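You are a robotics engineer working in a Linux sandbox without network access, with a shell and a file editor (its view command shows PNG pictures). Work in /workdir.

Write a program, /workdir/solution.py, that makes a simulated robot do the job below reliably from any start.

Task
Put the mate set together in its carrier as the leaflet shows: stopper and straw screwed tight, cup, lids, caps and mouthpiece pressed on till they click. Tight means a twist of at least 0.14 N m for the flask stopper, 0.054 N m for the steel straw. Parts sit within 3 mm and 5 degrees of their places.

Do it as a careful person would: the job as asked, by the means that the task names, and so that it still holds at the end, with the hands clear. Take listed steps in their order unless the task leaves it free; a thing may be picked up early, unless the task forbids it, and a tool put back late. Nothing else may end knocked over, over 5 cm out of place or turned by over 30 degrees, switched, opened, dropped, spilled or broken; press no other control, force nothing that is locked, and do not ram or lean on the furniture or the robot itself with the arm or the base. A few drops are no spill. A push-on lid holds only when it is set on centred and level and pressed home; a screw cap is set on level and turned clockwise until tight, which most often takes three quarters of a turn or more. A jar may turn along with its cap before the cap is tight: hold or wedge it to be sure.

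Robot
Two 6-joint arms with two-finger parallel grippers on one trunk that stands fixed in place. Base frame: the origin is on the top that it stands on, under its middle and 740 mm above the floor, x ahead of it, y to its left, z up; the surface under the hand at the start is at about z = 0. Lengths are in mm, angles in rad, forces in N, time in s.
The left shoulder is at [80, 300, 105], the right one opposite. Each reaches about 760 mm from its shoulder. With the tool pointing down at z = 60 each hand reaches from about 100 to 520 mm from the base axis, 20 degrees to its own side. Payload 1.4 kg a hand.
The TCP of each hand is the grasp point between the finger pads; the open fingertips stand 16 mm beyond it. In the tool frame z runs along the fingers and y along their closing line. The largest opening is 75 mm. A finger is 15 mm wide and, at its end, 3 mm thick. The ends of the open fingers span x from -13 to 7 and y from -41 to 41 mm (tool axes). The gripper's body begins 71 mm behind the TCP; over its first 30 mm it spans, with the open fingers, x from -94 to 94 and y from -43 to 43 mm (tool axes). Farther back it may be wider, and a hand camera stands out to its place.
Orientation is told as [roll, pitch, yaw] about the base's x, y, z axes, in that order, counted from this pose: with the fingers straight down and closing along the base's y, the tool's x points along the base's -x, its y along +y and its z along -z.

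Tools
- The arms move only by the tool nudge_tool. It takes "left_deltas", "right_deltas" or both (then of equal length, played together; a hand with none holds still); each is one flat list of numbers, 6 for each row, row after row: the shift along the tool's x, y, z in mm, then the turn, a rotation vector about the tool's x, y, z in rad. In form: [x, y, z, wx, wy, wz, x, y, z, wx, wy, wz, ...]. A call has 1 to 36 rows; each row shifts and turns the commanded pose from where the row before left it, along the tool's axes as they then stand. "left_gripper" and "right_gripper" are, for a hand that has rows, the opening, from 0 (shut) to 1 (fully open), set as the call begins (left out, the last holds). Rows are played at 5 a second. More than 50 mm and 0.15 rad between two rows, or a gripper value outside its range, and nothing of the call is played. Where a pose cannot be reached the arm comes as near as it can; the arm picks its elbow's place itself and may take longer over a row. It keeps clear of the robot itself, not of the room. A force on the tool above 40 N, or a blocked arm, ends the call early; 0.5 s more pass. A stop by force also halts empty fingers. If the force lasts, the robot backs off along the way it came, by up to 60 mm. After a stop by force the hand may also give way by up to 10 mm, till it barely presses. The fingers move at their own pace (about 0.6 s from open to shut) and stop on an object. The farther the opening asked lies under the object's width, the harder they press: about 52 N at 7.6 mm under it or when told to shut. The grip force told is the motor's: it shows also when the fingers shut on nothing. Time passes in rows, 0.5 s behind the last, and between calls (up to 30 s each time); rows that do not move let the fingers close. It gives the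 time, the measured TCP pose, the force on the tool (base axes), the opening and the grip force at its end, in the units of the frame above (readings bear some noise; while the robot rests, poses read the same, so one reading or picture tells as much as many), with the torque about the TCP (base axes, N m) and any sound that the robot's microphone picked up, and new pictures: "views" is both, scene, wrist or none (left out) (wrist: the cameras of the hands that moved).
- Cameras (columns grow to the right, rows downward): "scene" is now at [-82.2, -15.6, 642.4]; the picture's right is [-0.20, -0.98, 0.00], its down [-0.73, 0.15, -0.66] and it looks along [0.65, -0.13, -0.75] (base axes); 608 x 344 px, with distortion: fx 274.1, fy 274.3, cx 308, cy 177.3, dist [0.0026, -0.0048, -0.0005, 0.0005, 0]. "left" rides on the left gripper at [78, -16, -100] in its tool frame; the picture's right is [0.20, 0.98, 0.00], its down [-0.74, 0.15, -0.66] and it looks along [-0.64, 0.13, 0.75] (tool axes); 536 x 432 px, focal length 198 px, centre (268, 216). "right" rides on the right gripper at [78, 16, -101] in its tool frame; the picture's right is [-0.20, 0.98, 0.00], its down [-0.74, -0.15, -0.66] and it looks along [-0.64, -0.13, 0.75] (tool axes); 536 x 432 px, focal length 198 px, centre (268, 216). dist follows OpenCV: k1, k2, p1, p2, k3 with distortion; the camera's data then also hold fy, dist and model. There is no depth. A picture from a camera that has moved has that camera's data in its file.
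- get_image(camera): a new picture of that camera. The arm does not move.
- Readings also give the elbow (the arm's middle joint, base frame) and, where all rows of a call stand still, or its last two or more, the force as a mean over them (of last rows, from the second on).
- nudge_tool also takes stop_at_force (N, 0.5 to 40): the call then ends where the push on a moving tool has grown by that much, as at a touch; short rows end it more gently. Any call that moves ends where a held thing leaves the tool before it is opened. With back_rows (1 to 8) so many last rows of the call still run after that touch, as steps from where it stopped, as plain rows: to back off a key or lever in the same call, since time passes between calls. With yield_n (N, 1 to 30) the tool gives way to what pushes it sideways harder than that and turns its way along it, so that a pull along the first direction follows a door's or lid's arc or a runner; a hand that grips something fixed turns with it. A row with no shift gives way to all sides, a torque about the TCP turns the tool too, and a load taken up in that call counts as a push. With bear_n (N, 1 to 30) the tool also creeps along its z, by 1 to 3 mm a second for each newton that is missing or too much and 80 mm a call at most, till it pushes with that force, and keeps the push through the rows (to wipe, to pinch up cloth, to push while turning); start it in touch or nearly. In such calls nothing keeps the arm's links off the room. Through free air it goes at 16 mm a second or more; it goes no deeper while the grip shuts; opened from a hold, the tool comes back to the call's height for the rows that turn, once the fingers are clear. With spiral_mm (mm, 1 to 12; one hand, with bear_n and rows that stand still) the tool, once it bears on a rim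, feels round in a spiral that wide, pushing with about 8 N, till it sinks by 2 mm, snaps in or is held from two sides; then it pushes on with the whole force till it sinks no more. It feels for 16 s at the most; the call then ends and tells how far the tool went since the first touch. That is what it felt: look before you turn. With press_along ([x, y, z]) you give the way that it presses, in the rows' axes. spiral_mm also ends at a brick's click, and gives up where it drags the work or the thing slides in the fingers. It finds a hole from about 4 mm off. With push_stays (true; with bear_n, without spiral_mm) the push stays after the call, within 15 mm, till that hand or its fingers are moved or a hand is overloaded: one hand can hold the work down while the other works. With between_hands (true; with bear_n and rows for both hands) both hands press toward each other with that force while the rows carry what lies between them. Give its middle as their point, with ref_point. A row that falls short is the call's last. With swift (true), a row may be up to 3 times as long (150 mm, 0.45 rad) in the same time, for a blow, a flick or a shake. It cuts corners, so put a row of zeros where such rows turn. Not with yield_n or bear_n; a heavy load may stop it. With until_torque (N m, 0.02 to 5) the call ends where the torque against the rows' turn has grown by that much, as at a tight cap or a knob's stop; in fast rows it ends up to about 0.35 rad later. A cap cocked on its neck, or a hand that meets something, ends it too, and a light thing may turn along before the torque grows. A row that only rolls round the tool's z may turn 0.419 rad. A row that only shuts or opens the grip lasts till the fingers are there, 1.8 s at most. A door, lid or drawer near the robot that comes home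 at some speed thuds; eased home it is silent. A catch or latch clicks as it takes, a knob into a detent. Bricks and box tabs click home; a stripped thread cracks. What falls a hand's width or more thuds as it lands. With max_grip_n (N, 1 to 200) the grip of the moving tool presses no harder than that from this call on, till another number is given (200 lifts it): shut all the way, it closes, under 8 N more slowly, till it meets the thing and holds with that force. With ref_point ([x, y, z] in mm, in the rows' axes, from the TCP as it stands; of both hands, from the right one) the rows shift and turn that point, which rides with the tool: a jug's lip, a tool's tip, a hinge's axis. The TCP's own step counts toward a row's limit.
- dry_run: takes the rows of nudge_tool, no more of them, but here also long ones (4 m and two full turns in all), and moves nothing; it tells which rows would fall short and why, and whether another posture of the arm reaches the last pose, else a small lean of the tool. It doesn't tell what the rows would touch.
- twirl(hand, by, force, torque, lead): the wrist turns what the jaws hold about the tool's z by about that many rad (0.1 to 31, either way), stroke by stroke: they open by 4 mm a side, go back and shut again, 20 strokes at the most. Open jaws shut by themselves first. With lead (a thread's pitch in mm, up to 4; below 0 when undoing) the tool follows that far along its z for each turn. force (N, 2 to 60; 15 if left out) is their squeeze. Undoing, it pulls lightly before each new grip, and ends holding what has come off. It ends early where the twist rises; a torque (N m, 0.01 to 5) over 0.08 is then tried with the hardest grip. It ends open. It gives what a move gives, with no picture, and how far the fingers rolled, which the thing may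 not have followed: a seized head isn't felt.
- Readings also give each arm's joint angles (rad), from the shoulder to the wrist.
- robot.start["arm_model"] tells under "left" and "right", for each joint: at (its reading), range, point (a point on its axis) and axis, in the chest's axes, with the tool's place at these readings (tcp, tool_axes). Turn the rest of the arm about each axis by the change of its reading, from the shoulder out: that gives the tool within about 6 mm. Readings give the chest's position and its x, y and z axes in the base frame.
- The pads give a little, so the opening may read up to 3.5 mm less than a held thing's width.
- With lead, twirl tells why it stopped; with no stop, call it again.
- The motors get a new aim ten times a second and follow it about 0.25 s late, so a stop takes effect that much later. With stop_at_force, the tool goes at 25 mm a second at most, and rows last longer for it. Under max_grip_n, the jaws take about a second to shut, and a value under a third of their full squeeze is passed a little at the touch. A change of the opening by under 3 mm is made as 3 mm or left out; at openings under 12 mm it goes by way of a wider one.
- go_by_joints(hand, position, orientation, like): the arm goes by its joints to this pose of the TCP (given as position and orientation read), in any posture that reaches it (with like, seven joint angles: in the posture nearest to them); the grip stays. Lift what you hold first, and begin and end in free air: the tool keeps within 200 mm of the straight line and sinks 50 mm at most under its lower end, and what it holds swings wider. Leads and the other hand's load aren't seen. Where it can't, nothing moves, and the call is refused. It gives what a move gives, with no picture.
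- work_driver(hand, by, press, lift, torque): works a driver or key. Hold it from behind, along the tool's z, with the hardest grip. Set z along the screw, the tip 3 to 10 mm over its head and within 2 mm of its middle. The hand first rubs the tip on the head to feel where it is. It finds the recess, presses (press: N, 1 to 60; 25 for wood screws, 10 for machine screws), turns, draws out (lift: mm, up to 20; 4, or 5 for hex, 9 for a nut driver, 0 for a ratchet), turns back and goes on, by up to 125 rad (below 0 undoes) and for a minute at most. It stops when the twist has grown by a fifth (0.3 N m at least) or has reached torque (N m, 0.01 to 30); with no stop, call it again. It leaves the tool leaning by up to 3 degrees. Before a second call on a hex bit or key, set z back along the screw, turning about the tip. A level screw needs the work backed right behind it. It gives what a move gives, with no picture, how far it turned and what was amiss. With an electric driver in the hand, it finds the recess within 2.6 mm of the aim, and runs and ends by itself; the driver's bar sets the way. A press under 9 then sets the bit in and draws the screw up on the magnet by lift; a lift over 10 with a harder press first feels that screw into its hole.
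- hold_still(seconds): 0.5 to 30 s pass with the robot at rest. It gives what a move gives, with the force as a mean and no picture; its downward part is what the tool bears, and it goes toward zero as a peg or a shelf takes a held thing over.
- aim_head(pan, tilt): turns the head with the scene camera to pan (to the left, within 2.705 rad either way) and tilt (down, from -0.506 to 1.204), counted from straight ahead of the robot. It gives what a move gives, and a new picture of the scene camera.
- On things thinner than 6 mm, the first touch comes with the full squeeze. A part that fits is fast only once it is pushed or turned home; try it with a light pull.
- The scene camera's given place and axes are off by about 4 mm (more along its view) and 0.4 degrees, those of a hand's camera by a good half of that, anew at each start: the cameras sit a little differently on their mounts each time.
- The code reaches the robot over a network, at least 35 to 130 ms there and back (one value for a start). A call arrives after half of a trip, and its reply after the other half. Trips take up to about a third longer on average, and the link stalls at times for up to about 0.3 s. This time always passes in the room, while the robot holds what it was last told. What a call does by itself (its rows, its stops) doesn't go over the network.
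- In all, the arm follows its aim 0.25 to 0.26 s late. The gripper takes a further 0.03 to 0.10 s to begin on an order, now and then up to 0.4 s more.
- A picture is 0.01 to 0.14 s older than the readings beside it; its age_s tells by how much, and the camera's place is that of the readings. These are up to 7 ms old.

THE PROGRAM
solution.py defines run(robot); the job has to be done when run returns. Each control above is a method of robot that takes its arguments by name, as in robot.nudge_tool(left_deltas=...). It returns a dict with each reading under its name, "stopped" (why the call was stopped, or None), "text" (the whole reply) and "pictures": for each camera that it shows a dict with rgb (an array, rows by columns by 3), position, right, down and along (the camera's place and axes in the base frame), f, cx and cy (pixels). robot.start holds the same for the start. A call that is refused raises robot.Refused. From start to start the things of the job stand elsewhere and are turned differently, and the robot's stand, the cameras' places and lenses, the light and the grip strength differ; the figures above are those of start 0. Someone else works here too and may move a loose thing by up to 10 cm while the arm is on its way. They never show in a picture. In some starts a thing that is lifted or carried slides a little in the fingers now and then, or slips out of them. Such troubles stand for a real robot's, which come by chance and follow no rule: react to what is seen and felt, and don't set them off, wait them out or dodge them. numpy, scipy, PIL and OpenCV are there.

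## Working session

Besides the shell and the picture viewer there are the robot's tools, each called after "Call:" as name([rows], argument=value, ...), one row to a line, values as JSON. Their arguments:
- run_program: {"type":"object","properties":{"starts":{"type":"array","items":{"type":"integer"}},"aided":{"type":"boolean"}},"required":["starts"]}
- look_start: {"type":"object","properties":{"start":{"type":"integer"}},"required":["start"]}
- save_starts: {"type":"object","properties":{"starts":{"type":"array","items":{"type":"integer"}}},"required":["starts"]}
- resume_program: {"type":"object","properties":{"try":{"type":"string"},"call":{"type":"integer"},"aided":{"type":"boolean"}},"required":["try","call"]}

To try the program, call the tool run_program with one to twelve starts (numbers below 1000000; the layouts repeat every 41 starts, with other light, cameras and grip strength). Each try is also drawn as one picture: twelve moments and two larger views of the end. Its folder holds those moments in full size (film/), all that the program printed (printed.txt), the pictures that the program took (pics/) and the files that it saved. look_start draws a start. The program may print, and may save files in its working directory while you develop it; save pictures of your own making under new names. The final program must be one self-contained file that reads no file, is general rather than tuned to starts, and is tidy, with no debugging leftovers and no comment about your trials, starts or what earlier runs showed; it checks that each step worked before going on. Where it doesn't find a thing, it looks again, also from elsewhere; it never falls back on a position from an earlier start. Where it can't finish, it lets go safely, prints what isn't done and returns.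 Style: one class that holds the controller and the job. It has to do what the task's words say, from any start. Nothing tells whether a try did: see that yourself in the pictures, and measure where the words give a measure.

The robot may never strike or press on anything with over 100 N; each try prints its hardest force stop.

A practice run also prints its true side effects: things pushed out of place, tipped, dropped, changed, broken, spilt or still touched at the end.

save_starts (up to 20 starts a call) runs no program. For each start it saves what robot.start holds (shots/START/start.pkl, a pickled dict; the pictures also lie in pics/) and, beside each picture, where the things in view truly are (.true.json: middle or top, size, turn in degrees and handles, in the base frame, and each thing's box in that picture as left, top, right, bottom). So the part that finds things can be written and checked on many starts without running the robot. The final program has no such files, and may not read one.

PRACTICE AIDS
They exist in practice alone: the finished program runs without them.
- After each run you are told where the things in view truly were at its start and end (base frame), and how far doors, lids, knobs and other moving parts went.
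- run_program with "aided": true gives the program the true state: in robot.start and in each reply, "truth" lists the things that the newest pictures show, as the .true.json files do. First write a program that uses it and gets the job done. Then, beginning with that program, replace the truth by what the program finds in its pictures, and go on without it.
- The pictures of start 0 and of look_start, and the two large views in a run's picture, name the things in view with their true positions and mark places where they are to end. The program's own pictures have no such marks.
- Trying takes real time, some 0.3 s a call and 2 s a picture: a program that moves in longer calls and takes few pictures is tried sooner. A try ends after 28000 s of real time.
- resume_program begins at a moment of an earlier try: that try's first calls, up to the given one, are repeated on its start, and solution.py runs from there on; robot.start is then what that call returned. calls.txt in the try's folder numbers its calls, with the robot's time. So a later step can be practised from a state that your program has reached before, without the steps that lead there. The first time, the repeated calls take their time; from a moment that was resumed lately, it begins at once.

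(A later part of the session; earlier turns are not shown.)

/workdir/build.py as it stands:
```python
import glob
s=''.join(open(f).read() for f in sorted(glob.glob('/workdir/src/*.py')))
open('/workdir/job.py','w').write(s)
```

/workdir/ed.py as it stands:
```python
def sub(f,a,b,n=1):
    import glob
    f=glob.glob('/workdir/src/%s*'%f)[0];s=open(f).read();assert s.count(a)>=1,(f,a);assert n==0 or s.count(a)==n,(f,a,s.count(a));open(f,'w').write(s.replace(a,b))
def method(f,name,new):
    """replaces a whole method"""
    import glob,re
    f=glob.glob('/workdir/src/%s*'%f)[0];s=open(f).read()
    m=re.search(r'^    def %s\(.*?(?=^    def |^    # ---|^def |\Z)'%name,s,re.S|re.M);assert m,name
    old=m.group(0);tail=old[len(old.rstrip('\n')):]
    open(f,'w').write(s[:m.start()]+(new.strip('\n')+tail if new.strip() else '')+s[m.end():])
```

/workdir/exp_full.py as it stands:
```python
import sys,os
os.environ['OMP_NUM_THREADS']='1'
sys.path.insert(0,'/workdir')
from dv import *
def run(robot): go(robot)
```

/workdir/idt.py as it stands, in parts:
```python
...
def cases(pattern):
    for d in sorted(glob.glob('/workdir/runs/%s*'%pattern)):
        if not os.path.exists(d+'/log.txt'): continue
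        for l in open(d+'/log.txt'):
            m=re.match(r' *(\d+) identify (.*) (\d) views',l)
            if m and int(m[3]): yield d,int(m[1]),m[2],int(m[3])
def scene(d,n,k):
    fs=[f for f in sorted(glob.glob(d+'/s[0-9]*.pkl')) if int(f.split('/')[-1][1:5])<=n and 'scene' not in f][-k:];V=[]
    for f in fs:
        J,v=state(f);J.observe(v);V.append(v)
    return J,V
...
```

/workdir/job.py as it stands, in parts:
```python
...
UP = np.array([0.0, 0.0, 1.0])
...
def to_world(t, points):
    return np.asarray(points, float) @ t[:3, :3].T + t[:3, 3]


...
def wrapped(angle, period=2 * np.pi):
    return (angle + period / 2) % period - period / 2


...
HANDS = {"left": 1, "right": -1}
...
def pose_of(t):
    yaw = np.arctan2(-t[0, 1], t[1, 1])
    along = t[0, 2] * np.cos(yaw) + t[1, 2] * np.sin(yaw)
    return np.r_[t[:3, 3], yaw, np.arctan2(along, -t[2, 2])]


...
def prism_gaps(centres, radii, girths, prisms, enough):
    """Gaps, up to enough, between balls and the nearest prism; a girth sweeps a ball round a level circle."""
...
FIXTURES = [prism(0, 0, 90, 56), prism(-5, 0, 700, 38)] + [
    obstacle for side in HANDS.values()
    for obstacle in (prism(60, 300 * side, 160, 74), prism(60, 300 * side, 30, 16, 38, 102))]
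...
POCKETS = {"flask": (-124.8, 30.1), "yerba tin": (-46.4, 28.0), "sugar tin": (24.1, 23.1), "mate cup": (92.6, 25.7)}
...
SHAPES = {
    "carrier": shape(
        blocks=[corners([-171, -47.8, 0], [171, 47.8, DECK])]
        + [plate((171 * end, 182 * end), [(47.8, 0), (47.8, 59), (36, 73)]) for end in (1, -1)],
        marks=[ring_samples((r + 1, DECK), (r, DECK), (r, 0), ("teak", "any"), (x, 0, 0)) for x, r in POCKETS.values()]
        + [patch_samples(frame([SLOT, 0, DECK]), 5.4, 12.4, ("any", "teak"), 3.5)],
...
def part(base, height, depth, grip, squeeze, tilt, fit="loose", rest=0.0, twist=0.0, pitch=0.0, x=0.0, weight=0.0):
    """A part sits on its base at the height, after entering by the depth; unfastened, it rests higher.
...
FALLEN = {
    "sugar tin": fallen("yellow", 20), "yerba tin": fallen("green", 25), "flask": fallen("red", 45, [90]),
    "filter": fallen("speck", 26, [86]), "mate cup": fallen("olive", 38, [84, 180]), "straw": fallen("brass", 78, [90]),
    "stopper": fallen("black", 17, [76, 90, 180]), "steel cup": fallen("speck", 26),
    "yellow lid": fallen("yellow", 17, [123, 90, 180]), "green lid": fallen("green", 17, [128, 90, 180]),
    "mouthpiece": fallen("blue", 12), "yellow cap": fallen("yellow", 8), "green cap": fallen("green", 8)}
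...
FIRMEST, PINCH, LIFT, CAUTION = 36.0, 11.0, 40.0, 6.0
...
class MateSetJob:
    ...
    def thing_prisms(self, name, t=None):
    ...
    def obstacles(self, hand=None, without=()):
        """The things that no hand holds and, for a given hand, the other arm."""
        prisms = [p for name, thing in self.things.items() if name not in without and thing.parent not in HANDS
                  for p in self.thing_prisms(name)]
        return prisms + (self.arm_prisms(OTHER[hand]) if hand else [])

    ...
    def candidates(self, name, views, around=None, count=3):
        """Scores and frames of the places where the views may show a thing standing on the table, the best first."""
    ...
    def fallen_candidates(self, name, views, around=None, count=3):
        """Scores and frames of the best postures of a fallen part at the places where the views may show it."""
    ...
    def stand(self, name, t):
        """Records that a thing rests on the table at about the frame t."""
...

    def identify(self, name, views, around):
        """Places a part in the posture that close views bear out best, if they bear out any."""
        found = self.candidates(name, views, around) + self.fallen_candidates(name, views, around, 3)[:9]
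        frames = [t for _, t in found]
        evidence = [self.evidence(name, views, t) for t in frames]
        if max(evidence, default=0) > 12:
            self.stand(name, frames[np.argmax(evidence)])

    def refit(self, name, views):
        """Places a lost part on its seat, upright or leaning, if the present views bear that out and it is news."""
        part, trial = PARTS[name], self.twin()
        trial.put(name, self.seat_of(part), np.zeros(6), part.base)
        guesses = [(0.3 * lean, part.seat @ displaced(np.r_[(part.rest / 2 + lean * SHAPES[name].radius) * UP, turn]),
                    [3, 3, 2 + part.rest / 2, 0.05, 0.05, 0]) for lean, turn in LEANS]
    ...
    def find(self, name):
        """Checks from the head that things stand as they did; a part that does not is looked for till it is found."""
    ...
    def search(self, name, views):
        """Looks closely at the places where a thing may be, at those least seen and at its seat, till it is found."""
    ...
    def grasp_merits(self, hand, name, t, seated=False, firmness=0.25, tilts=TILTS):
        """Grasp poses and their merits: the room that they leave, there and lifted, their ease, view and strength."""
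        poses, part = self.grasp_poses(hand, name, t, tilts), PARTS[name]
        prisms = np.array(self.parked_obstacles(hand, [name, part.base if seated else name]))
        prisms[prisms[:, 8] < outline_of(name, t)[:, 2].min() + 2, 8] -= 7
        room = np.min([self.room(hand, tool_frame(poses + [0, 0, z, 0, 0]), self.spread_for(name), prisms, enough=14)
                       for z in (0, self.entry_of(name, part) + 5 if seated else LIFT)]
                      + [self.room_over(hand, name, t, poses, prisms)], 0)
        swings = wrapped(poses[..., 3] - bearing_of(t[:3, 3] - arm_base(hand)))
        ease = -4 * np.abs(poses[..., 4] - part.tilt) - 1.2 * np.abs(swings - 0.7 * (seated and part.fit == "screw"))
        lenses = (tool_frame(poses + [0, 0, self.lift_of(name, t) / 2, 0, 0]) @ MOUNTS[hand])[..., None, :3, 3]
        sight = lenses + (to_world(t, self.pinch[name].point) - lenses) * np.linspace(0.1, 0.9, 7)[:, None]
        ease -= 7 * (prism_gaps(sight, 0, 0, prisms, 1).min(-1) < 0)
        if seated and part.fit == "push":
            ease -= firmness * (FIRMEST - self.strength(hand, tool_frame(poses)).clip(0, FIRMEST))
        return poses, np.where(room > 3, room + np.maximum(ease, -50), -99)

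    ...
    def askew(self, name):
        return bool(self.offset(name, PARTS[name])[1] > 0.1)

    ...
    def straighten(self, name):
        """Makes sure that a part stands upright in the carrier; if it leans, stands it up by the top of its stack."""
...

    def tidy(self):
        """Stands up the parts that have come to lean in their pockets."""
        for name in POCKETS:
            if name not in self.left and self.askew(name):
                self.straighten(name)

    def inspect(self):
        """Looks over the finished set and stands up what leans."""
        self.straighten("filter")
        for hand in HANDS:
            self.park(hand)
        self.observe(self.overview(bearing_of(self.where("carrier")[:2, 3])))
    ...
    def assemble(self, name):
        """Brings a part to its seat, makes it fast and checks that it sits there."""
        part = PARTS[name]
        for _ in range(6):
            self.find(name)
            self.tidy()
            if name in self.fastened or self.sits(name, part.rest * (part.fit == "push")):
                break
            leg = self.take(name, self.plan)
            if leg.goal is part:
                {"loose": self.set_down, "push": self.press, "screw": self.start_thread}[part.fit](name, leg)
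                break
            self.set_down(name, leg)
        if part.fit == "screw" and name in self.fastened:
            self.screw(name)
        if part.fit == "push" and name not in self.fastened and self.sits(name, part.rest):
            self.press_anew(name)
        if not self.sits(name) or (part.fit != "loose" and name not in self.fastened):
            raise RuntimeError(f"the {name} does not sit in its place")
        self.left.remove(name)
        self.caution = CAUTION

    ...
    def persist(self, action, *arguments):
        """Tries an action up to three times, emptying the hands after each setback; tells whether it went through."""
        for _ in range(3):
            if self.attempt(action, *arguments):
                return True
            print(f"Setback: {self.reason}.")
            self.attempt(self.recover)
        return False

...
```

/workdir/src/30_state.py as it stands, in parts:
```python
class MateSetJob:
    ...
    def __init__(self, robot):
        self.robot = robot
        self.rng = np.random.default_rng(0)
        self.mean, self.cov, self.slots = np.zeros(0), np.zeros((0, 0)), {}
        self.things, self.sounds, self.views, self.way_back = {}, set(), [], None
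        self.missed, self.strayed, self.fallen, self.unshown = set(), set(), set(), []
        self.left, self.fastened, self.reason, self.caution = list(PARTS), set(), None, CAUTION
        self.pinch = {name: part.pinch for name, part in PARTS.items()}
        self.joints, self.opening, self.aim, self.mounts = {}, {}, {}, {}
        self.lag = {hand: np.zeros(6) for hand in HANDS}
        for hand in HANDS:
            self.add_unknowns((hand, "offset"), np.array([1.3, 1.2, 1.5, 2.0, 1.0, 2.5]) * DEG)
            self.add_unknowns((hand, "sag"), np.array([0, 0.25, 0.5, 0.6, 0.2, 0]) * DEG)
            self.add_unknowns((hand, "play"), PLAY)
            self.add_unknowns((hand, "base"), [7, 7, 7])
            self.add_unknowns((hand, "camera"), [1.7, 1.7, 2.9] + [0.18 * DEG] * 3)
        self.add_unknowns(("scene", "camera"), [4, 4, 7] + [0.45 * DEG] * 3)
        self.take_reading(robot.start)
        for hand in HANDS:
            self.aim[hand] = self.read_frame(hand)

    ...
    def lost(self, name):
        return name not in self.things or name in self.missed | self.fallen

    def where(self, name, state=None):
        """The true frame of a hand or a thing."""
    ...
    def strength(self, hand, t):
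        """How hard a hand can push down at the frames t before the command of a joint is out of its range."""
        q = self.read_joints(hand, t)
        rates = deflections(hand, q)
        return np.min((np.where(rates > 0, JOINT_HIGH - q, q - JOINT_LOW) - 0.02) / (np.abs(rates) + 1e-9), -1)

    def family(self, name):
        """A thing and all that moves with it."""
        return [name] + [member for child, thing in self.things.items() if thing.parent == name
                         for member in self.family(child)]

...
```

```bash
cd /workdir && grep -n "^def fallen" -A4 src/22_parts.py; grep -n "^def pose_of" -A6 src/10_geometry.py; grep -n "def cramped" -A5 src/*.py | cut -d- -f3-; grep -n "def twin" -A9 src/30_state.py | cut -d- -f2-
python - <<'E'
from ed import *
method('50','identify','''    def identify(self, name, views, around):
        """Places a part, clear of the known things, in the posture that close views bear out best, if they do any.

        A part without a colour of its own suits any edges, so it needs more evidence.
        """
        found = self.candidates(name, views, around) + self.fallen_candidates(name, views, around, 3)[:9]
        axis = np.linspace(0.2, 0.8, 4)[:, None] * SHAPES[name].height * UP
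        prisms = self.obstacles(without=self.missed | self.fallen | set(self.family(name))) + FIXTURES
        frames = [t for _, t in found if prism_gaps(to_world(t, axis), 0, 0, prisms, 5).min() > 0]
        evidence = [self.evidence(name, views, t) for t in frames]
        if max(evidence, default=0) > 12 + 4 * len(views) * (FALLEN[name].stuff == "speck"):
            self.stand(name, frames[np.argmax(evidence)])
''')
sub('30','''        self.missed, self.strayed, self.fallen, self.unshown = set(), set(), set(), []
''','''        self.missed, self.strayed, self.fallen, self.sought = set(), set(), set(), set()
        self.unshown, self.snags = [], []
''')
sub('55','''        """Grasp poses and their merits: the room that they leave, there and lifted, their ease, view and strength."""
''','''        """Grasp poses and their merits: the room that they leave, there and lifted, their ease, view and strength.

        A pose like one at which a hand has had a setback counts less.
        """
''')
sub('55','''        if seated and part.fit == "push":
            ease -=''','''        for snag in self.snags:
            apart = np.dstack([(poses - snag)[..., :3] / [40, 40, 120], wrapped(poses - snag)[..., 3:] / [0.5, 0.35]])
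            ease -= 5 * np.exp(-np.sum(apart ** 2, -1))
        if seated and part.fit == "push":
            ease -=''')
sub('80','''            print(f"Setback: {self.reason}.")
''','''            print(f"Setback: {self.reason}.")
            self.snags += [pose_of(self.where(hand)) for hand in HANDS]
''')
sub('80','''        self.left.remove(name)
        self.caution = CAUTION''','''        self.left.remove(name)
        self.caution, self.snags = CAUTION, []''')
method('80','tidy','''    def tidy(self):
        """Finds the parts that are gone from their places and may be in the way; stands up those that lean."""
        for name in self.left:
            if self.lost(name) and name not in self.sought:
                self.sought.add(name)
                self.find(name)
                self.sought.remove(name)
        for name in POCKETS:
            if name not in self.left and self.askew(name):
                self.straighten(name)
''')
E
python build.py; awk 'length>120' job.py | wc -l; grep -n "^FIXTURES" -A3 src/*.py; grep -n "def thing_prisms" -A12 src/*.py | cut -d- -f3-
```

```text
49:def fallen(stuff, middle, leans=(90, 180)):
50-    """A fallen part shows a stuff round this height on its axis, and it rests at one of these leans, in degrees."""
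51-    return SimpleNamespace(stuff=stuff, middle=middle, leans=np.multiply(leans, DEG))
52-
53-
129:def pose_of(t):
130-    yaw = np.arctan2(-t[0, 1], t[1, 1])
131-    along = t[0, 2] * np.cos(yaw) + t[1, 2] * np.sin(yaw)
132-    return np.r_[t[:3, 3], yaw, np.arctan2(along, -t[2, 2])]
133-
134-
135-def link_frames(hand, q):
src/40_motion.py:139:    def cramped(self, reason):
        """The error for a lack of room; the tries after it make do with less."""
        self.caution = 0.0
        return RuntimeError(reason)

    def route(self, hand, start, goal, opening, prisms, load, patience=900):
68:    def twin(self):
        """A copy of the job whose estimate can be changed apart from this one."""
        twin = copy.copy(self)
        for key in ("things", "slots", "pinch", "missed", "fallen", "mean", "cov"):
            setattr(twin, key, copy.copy(getattr(self, key)))
        return twin

    def lost(self, name):
        return name not in self.things or name in self.missed | self.fallen

0
src/10_geometry.py:256:FIXTURES = [prism(0, 0, 90, 56), prism(-5, 0, 700, 38)] + [
src/10_geometry.py-257-    obstacle for side in HANDS.values()
src/10_geometry.py-258-    for obstacle in (prism(60, 300 * side, 160, 74), prism(60, 300 * side, 30, 16, 38, 102))]
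src/40_motion.py:95:    def thing_prisms(self, name, t=None):
        t, prisms = self.where(name) if t is None else t, []
        if not upright(t):
            along = standing(0, 0, bearing_of(t[:3, 2]))
            low, high = np.percentile(to_local(along, outline_of(name, t)), [0, 100], axis=0)
            return [prism(*to_world(along, (low + high) / 2)[:2], high[2], 0, *(high - low)[:2] / 2, heading(along))]
        for x, y, _, _, length, width, radius, _, top in SHAPES[name].prisms:
            x, y, top = to_world(t, [x, y, top])
            prisms.append(prism(x, y, top, radius, length, width, heading(t)))
        return prisms

    def obstacles(self, hand=None, without=()):
        """The things that no hand holds and, for a given hand, the other arm."""
```

```bash
cd /workdir && python - <<'E'
from ed import *
sub('50',' | set(self.family(name))) + FIXTURES\n        frames',' | set(self.family(name)))\n        frames')
E
python build.py; cat > /tmp/i2.py <<'E'
import sys,os; os.environ['OMP_NUM_THREADS']='1'; sys.path.insert(0,'/workdir')
from idt import *
from multiprocessing import Pool
cv2.setNumThreads(1)
def one(c):
    d,n,name,k=c
    if not glob.glob(d+'/s%04d*'%n) and not glob.glob(d+'/s%04d*'%(n-1)): return None
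    J,V=scene(d,n,k);T=J.T[name];ev=[];E=J.evidence;got=[]
    def evidence(nm,vs,t): e=E(nm,vs,t);ev.append(round(e));return e
    J.evidence=evidence;J.stand=lambda nm,t:got.append(round(np.linalg.norm(to_world(t,[0,0,SHAPES[name].height/2])[:2]-T['centre'][:2])))
    v=V[-1];m=re.search(r' %d relocated %s by .*\] \[ *(\S+) +([^\] ]+) *\]'%(n,name),open(d+'/log.txt').read())
    if not m: return None
    J.identify(name,V,np.r_[float(m[1]),float(m[2]),60+SHAPES[name].height/3])
    return '%s/%s:%d %s k%d n%d e%s->%s'%(d[-12:-9],d[-3:],n,name[:5],k,len(ev),max(ev,default=None),got)
print('; '.join(r for r in Pool(2).map(one,list(cases('0[45]')),1) if r))
E
time python /tmp/i2.py
```

```text
044/311:162 flask k3 n7 e-26->[]; 044/311:175 flask k3 n2 e-34->[]; 044/311:187 flask k3 n2 e-48->[]; 044/311:199 flask k3 n2 e-52->[]; 044/311:211 flask k3 n6 e-35->[]; 044/311:224 flask k3 n2 e-36->[]; 044/311:262 flask k3 n10 e141->[5]; 044/311:300 flask k3 n10 e148->[4]; 044/312:61 sugar k3 n7 e154->[3]; 044/312:107 sugar k3 n12 e167->[2]; 044/312:253 flask k1 n5 e48->[4]; 044/312:315 flask k3 n10 e187->[2]; 044/312:354 flask k3 n10 e133->[3]; 044/312:398 flask k3 n10 e151->[2]; 045/319:255 mate  k3 n7 e100->[3]; 045/323:110 yerba k1 n10 e69->[3]; 045/323:168 yerba k3 n11 e181->[2]; 045/323:619 yello k3 n10 e81->[1]; 045/352:162 flask k3 n6 e-25->[]; 045/352:198 flask k3 n10 e149->[2]; 045/352:237 flask k3 n6 e159->[3]; 052/601:275 mate  k3 n12 e114->[2]; 052/610:86 yerba k2 n10 e143->[3]; 052/610:145 yerba k3 n12 e163->[2]; 055/624:62 sugar k3 n12 e140->[1]; 055/624:103 sugar k3 n11 e162->[2]; 055/624:168 sugar k3 n7 e137->[2]; 055/624:249 flask k3 n4 e185->[4]; 055/624:347 sugar k3 n7 e129->[2]; 055/624:430 filte k3 n4 e-35->[]; 055/624:537 filte k3 n7 e59->[2]; 055/624:585 filte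 k3 n11 e68->[2]; 055/624:713 filte k3 n12 e55->[2]; 055/624:743 filte k3 n12 e52->[2]; 055/624:774 filte k3 n12 e62->[1]; 055/624:805 mate  k2 n6 e90->[2]; 055/624:1018 filte k3 n4 e9->[]; 055/624:1110 filte k3 n12 e17->[]
real	1m23.542s
user	2m39.175s
sys	0m0.809s
```

```bash
cd /workdir && grep -n -A9 '"leaflet": shape' src/20_shapes.py; grep -n -A4 '"holder": shape' src/20_shapes.py; grep -n "prisms=" src/20_shapes.py; grep -h "identify flask\|relocated flask" runs/045_start352/log.txt | cut -c1-170; cat > /tmp/i3.py <<'E'
import sys,os; sys.path.insert(0,'/workdir')
from idt import *
for d,n in(('/workdir/runs/045_start352',162),('/workdir/runs/044_start311',175)):
    J,V=scene(d,n,3);name='flask';T=J.T[name];around=np.r_[T['centre'][:2],60]
    found=J.candidates(name,V,around)+J.fallen_candidates(name,V,around,3)[:9];axis=np.linspace(.2,.8,4)[:,None]*SHAPES[name].height*UP
    for s,t in sorted(found,key=lambda x:-J.evidence(name,V,x[1]))[:2]:
        print(round(J.evidence(name,V,t)),round(np.linalg.norm(to_world(t,[0,0,92])[:2]-T['centre'][:2])),{o:prism_gaps(to_world(t,axis),0,0,J.thing_prisms(o),30).round() for o in J.things if o!=name and prism_gaps(to_world(t,axis),0,0,J.thing_prisms(o),30).min()<29})
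E
python /tmp/i3.py
```

```text
142:    "leaflet": shape(
143-        blocks=[to_world(SHEET, corners([-210, 0, -2], [210, 295, 0]))], stuff="white", pitch=30,
144-        probe=("teak", (101, -73, 44), (95, 24), 0),
145-        marks=[patch_samples(SHEET @ frame([101, 48, 0]), 92, 24, ("teak", "white"), 9)],
146-        prisms=[prism(0, 0.25 * z, z + 30, 0, 210, 97 - 0.25 * z) for z in range(0, 260, 30)]),
147-    "holder": shape(
148-        blocks=[corners([-29.8, -74.4, 0], [29.8, 74.4, 29.6])], stuff="pine", probe=("pine", (0, 0, 18), (34, 80), 0),
149-        marks=[patch_samples(frame([0, 49.8, 29.6]), 5.8, 12.8, ("black", "pine"), 3)],
150-        prisms=[prism(0, 0, 30, 0, 30, 75)]),
151-    "flask": shape(
147:    "holder": shape(
148-        blocks=[corners([-29.8, -74.4, 0], [29.8, 74.4, 29.6])], stuff="pine", probe=("pine", (0, 0, 18), (34, 80), 0),
149-        marks=[patch_samples(frame([0, 49.8, 29.6]), 5.8, 12.8, ("black", "pine"), 3)],
150-        prisms=[prism(0, 0, 30, 0, 30, 75)]),
151-    "flask": shape(
63:def shape(outline=(), blocks=(), stuff="any", marks=(), pitch=9.0, prisms=None, probe=None):
81:        radius=radius, height=height, probe=probe, prisms=prisms or [prism(0, 0, height, radius)])
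141:        prisms=[prism(0, 0, DECK, 0, 182, 48), prism(176.5, 0, 74, 0, 5.5, 48), prism(-176.5, 0, 74, 0, 5.5, 48)]),
146:        prisms=[prism(0, 0.25 * z, z + 30, 0, 210, 97 - 0.25 * z) for z in range(0, 260, 30)]),
150:        prisms=[prism(0, 0, 30, 0, 30, 75)]),
    27 relocated flask by 28 flask yaw -112 z -13 tilt 92 xy [610.0, 137.0] [566.4 122.4]
    85 relocated flask by 45 flask yaw -112 z -13 tilt 92 xy [610.0, 137.0] [565.2 167.6]
    162 relocated flask by 43 flask yaw -112 z -13 tilt 92 xy [610.0, 137.0] [606.  153.2]
    162 relocated flask by 102 flask yaw -112 z -13 tilt 92 xy [610.0, 137.0] [696.78 107.48]
    162 identify flask 3 views [(115, 90, 160), (63, 90, -20), (63, 90, -20)]  flask yaw -112 z -13 tilt 92 xy [610.0, 137.0]
    198 relocated flask by 0 flask yaw -90 z -12 tilt 90 xy [420.0, 271.0] [513.59 272.34]
    198 identify flask 3 views [(149, 90, 180), (148, 90, -180), (145, 90, -180)]  flask yaw -90 z -12 tilt 90 xy [420.0, 271.0]
    237 relocated flask by 10 flask yaw 158 z -10 tilt 90 xy [266.0, 317.0] [233.36 233.09]
    237 identify flask 3 views [(159, 90, 68), (48, 90, -112), (-56, 90, 160)]  flask yaw 158 z -10 tilt 90 xy [266.0, 317.0]
115 2 {'leaflet': array([-5.,  8., 21., 30.])}
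63 20 {'leaflet': array([ 27.,  14.,   1., -12.])}
91 3 {'leaflet': array([-4.,  9., 22., 30.])}
38 21 {'leaflet': array([ 27.,  13.,   0., -13.])}
```

```bash
cd /workdir && python - <<'E'
from ed import *
sub('50','prisms = self.obstacles(without=self.missed | self.fallen | set(self.family(name)))\n        frames','prisms = self.obstacles(without=self.missed | self.fallen | {"leaflet", *self.family(name)})\n        frames')
E
python build.py; python /tmp/i2.py | tr ';' '\n' | grep -v "\->\[[0-9]\]" | tr '\n' ';'; echo; python mock.py smoke | cut -c1-120 | tail -2; python mock.py 3 17 24 36 | cut -c1-150 | grep -v "^   "; cp exp_full.py solution.py
```

```text
 055/624:430 filte k3 n4 e-35->[]; 055/624:1018 filte k3 n4 e9->[]; 055/624:1110 filte k3 n12 e17->[];
    12 identify flask 1 views [(66, 0, 0), (25, 90, 16), (0, 90, -71)]  

3 The mate set is put together.
17 Setback: no way to bring the mate cup to its place.
The mate set is put together.
24 The mate set is put together.
36 Setback: no way to bring the yerba tin to its place.
Setback: no way to bring the yerba tin to its place.
Setback: no way to bring the yerba tin to its place.
The mate set is put together.
```

```bash
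cd /workdir && grep -h "^ *\(1018\|1110\) " runs/055_start624/log.txt | cut -c1-170; cat rv.sh
```

```text
    1018 relocated filter by 255 filter yaw -115 z -3 tilt 86 xy [225.0, 189.0] [144.21 -34.77]
    1018 identify filter 3 views [(17, 86, -175), (10, 0, 0), (9, 86, 17)]  filter yaw -115 z -3 tilt 86 xy [225.0, 189.0]
    1018 found filter filter:250 stopper:404
    1018 plan NONE
1018 SETBACK filter : no way to bring the filter to its place | filter:250 stopper:404 | missed {'stopper'}
    1110 relocated filter by 275 filter yaw -115 z -3 tilt 86 xy [225.0, 189.0] [236.37 214.  ]
    1110 identify filter 3 views [(46, 86, -115), (1, 86, -90), (1, 86, -118)]  filter yaw -115 z -3 tilt 86 xy [225.0, 189.0]
    1110 found filter stopper:404
    1110 plan left merit 8.9 [215.09 168.02  17.65  -2.    -0.5 ] [205.76  67.25  51.44  -2.24   1.  ] None 0.4s
#!/bin/bash
# rv.sh NNN [pattern]: batch review, repeats collapsed
for d in runs/$1_start*; do echo "== ${d#runs/}"; grep -h -E "${2:-SETBACK|FAILED|STAGED|UNPRESSED|LOST|relocated|STRAIGHT|END|Trace|Error|out of reach:|RIGHT}" $d/log.txt | sed -E 's/^ *//; s/out of reach: (\w+) hand.*\(row [0-9]+: ([^;(]*).*/OOR \1 \2/; s/ \| missed.*//' | awk '{k=$2 $3 $4 $5 $6 $7 $8 $9; if(c[k]++<2) print; else n++} END{if(n) print "(+" n " repeats)"}' | cut -c1-${W:-130} | head -${H:-14}; done
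```

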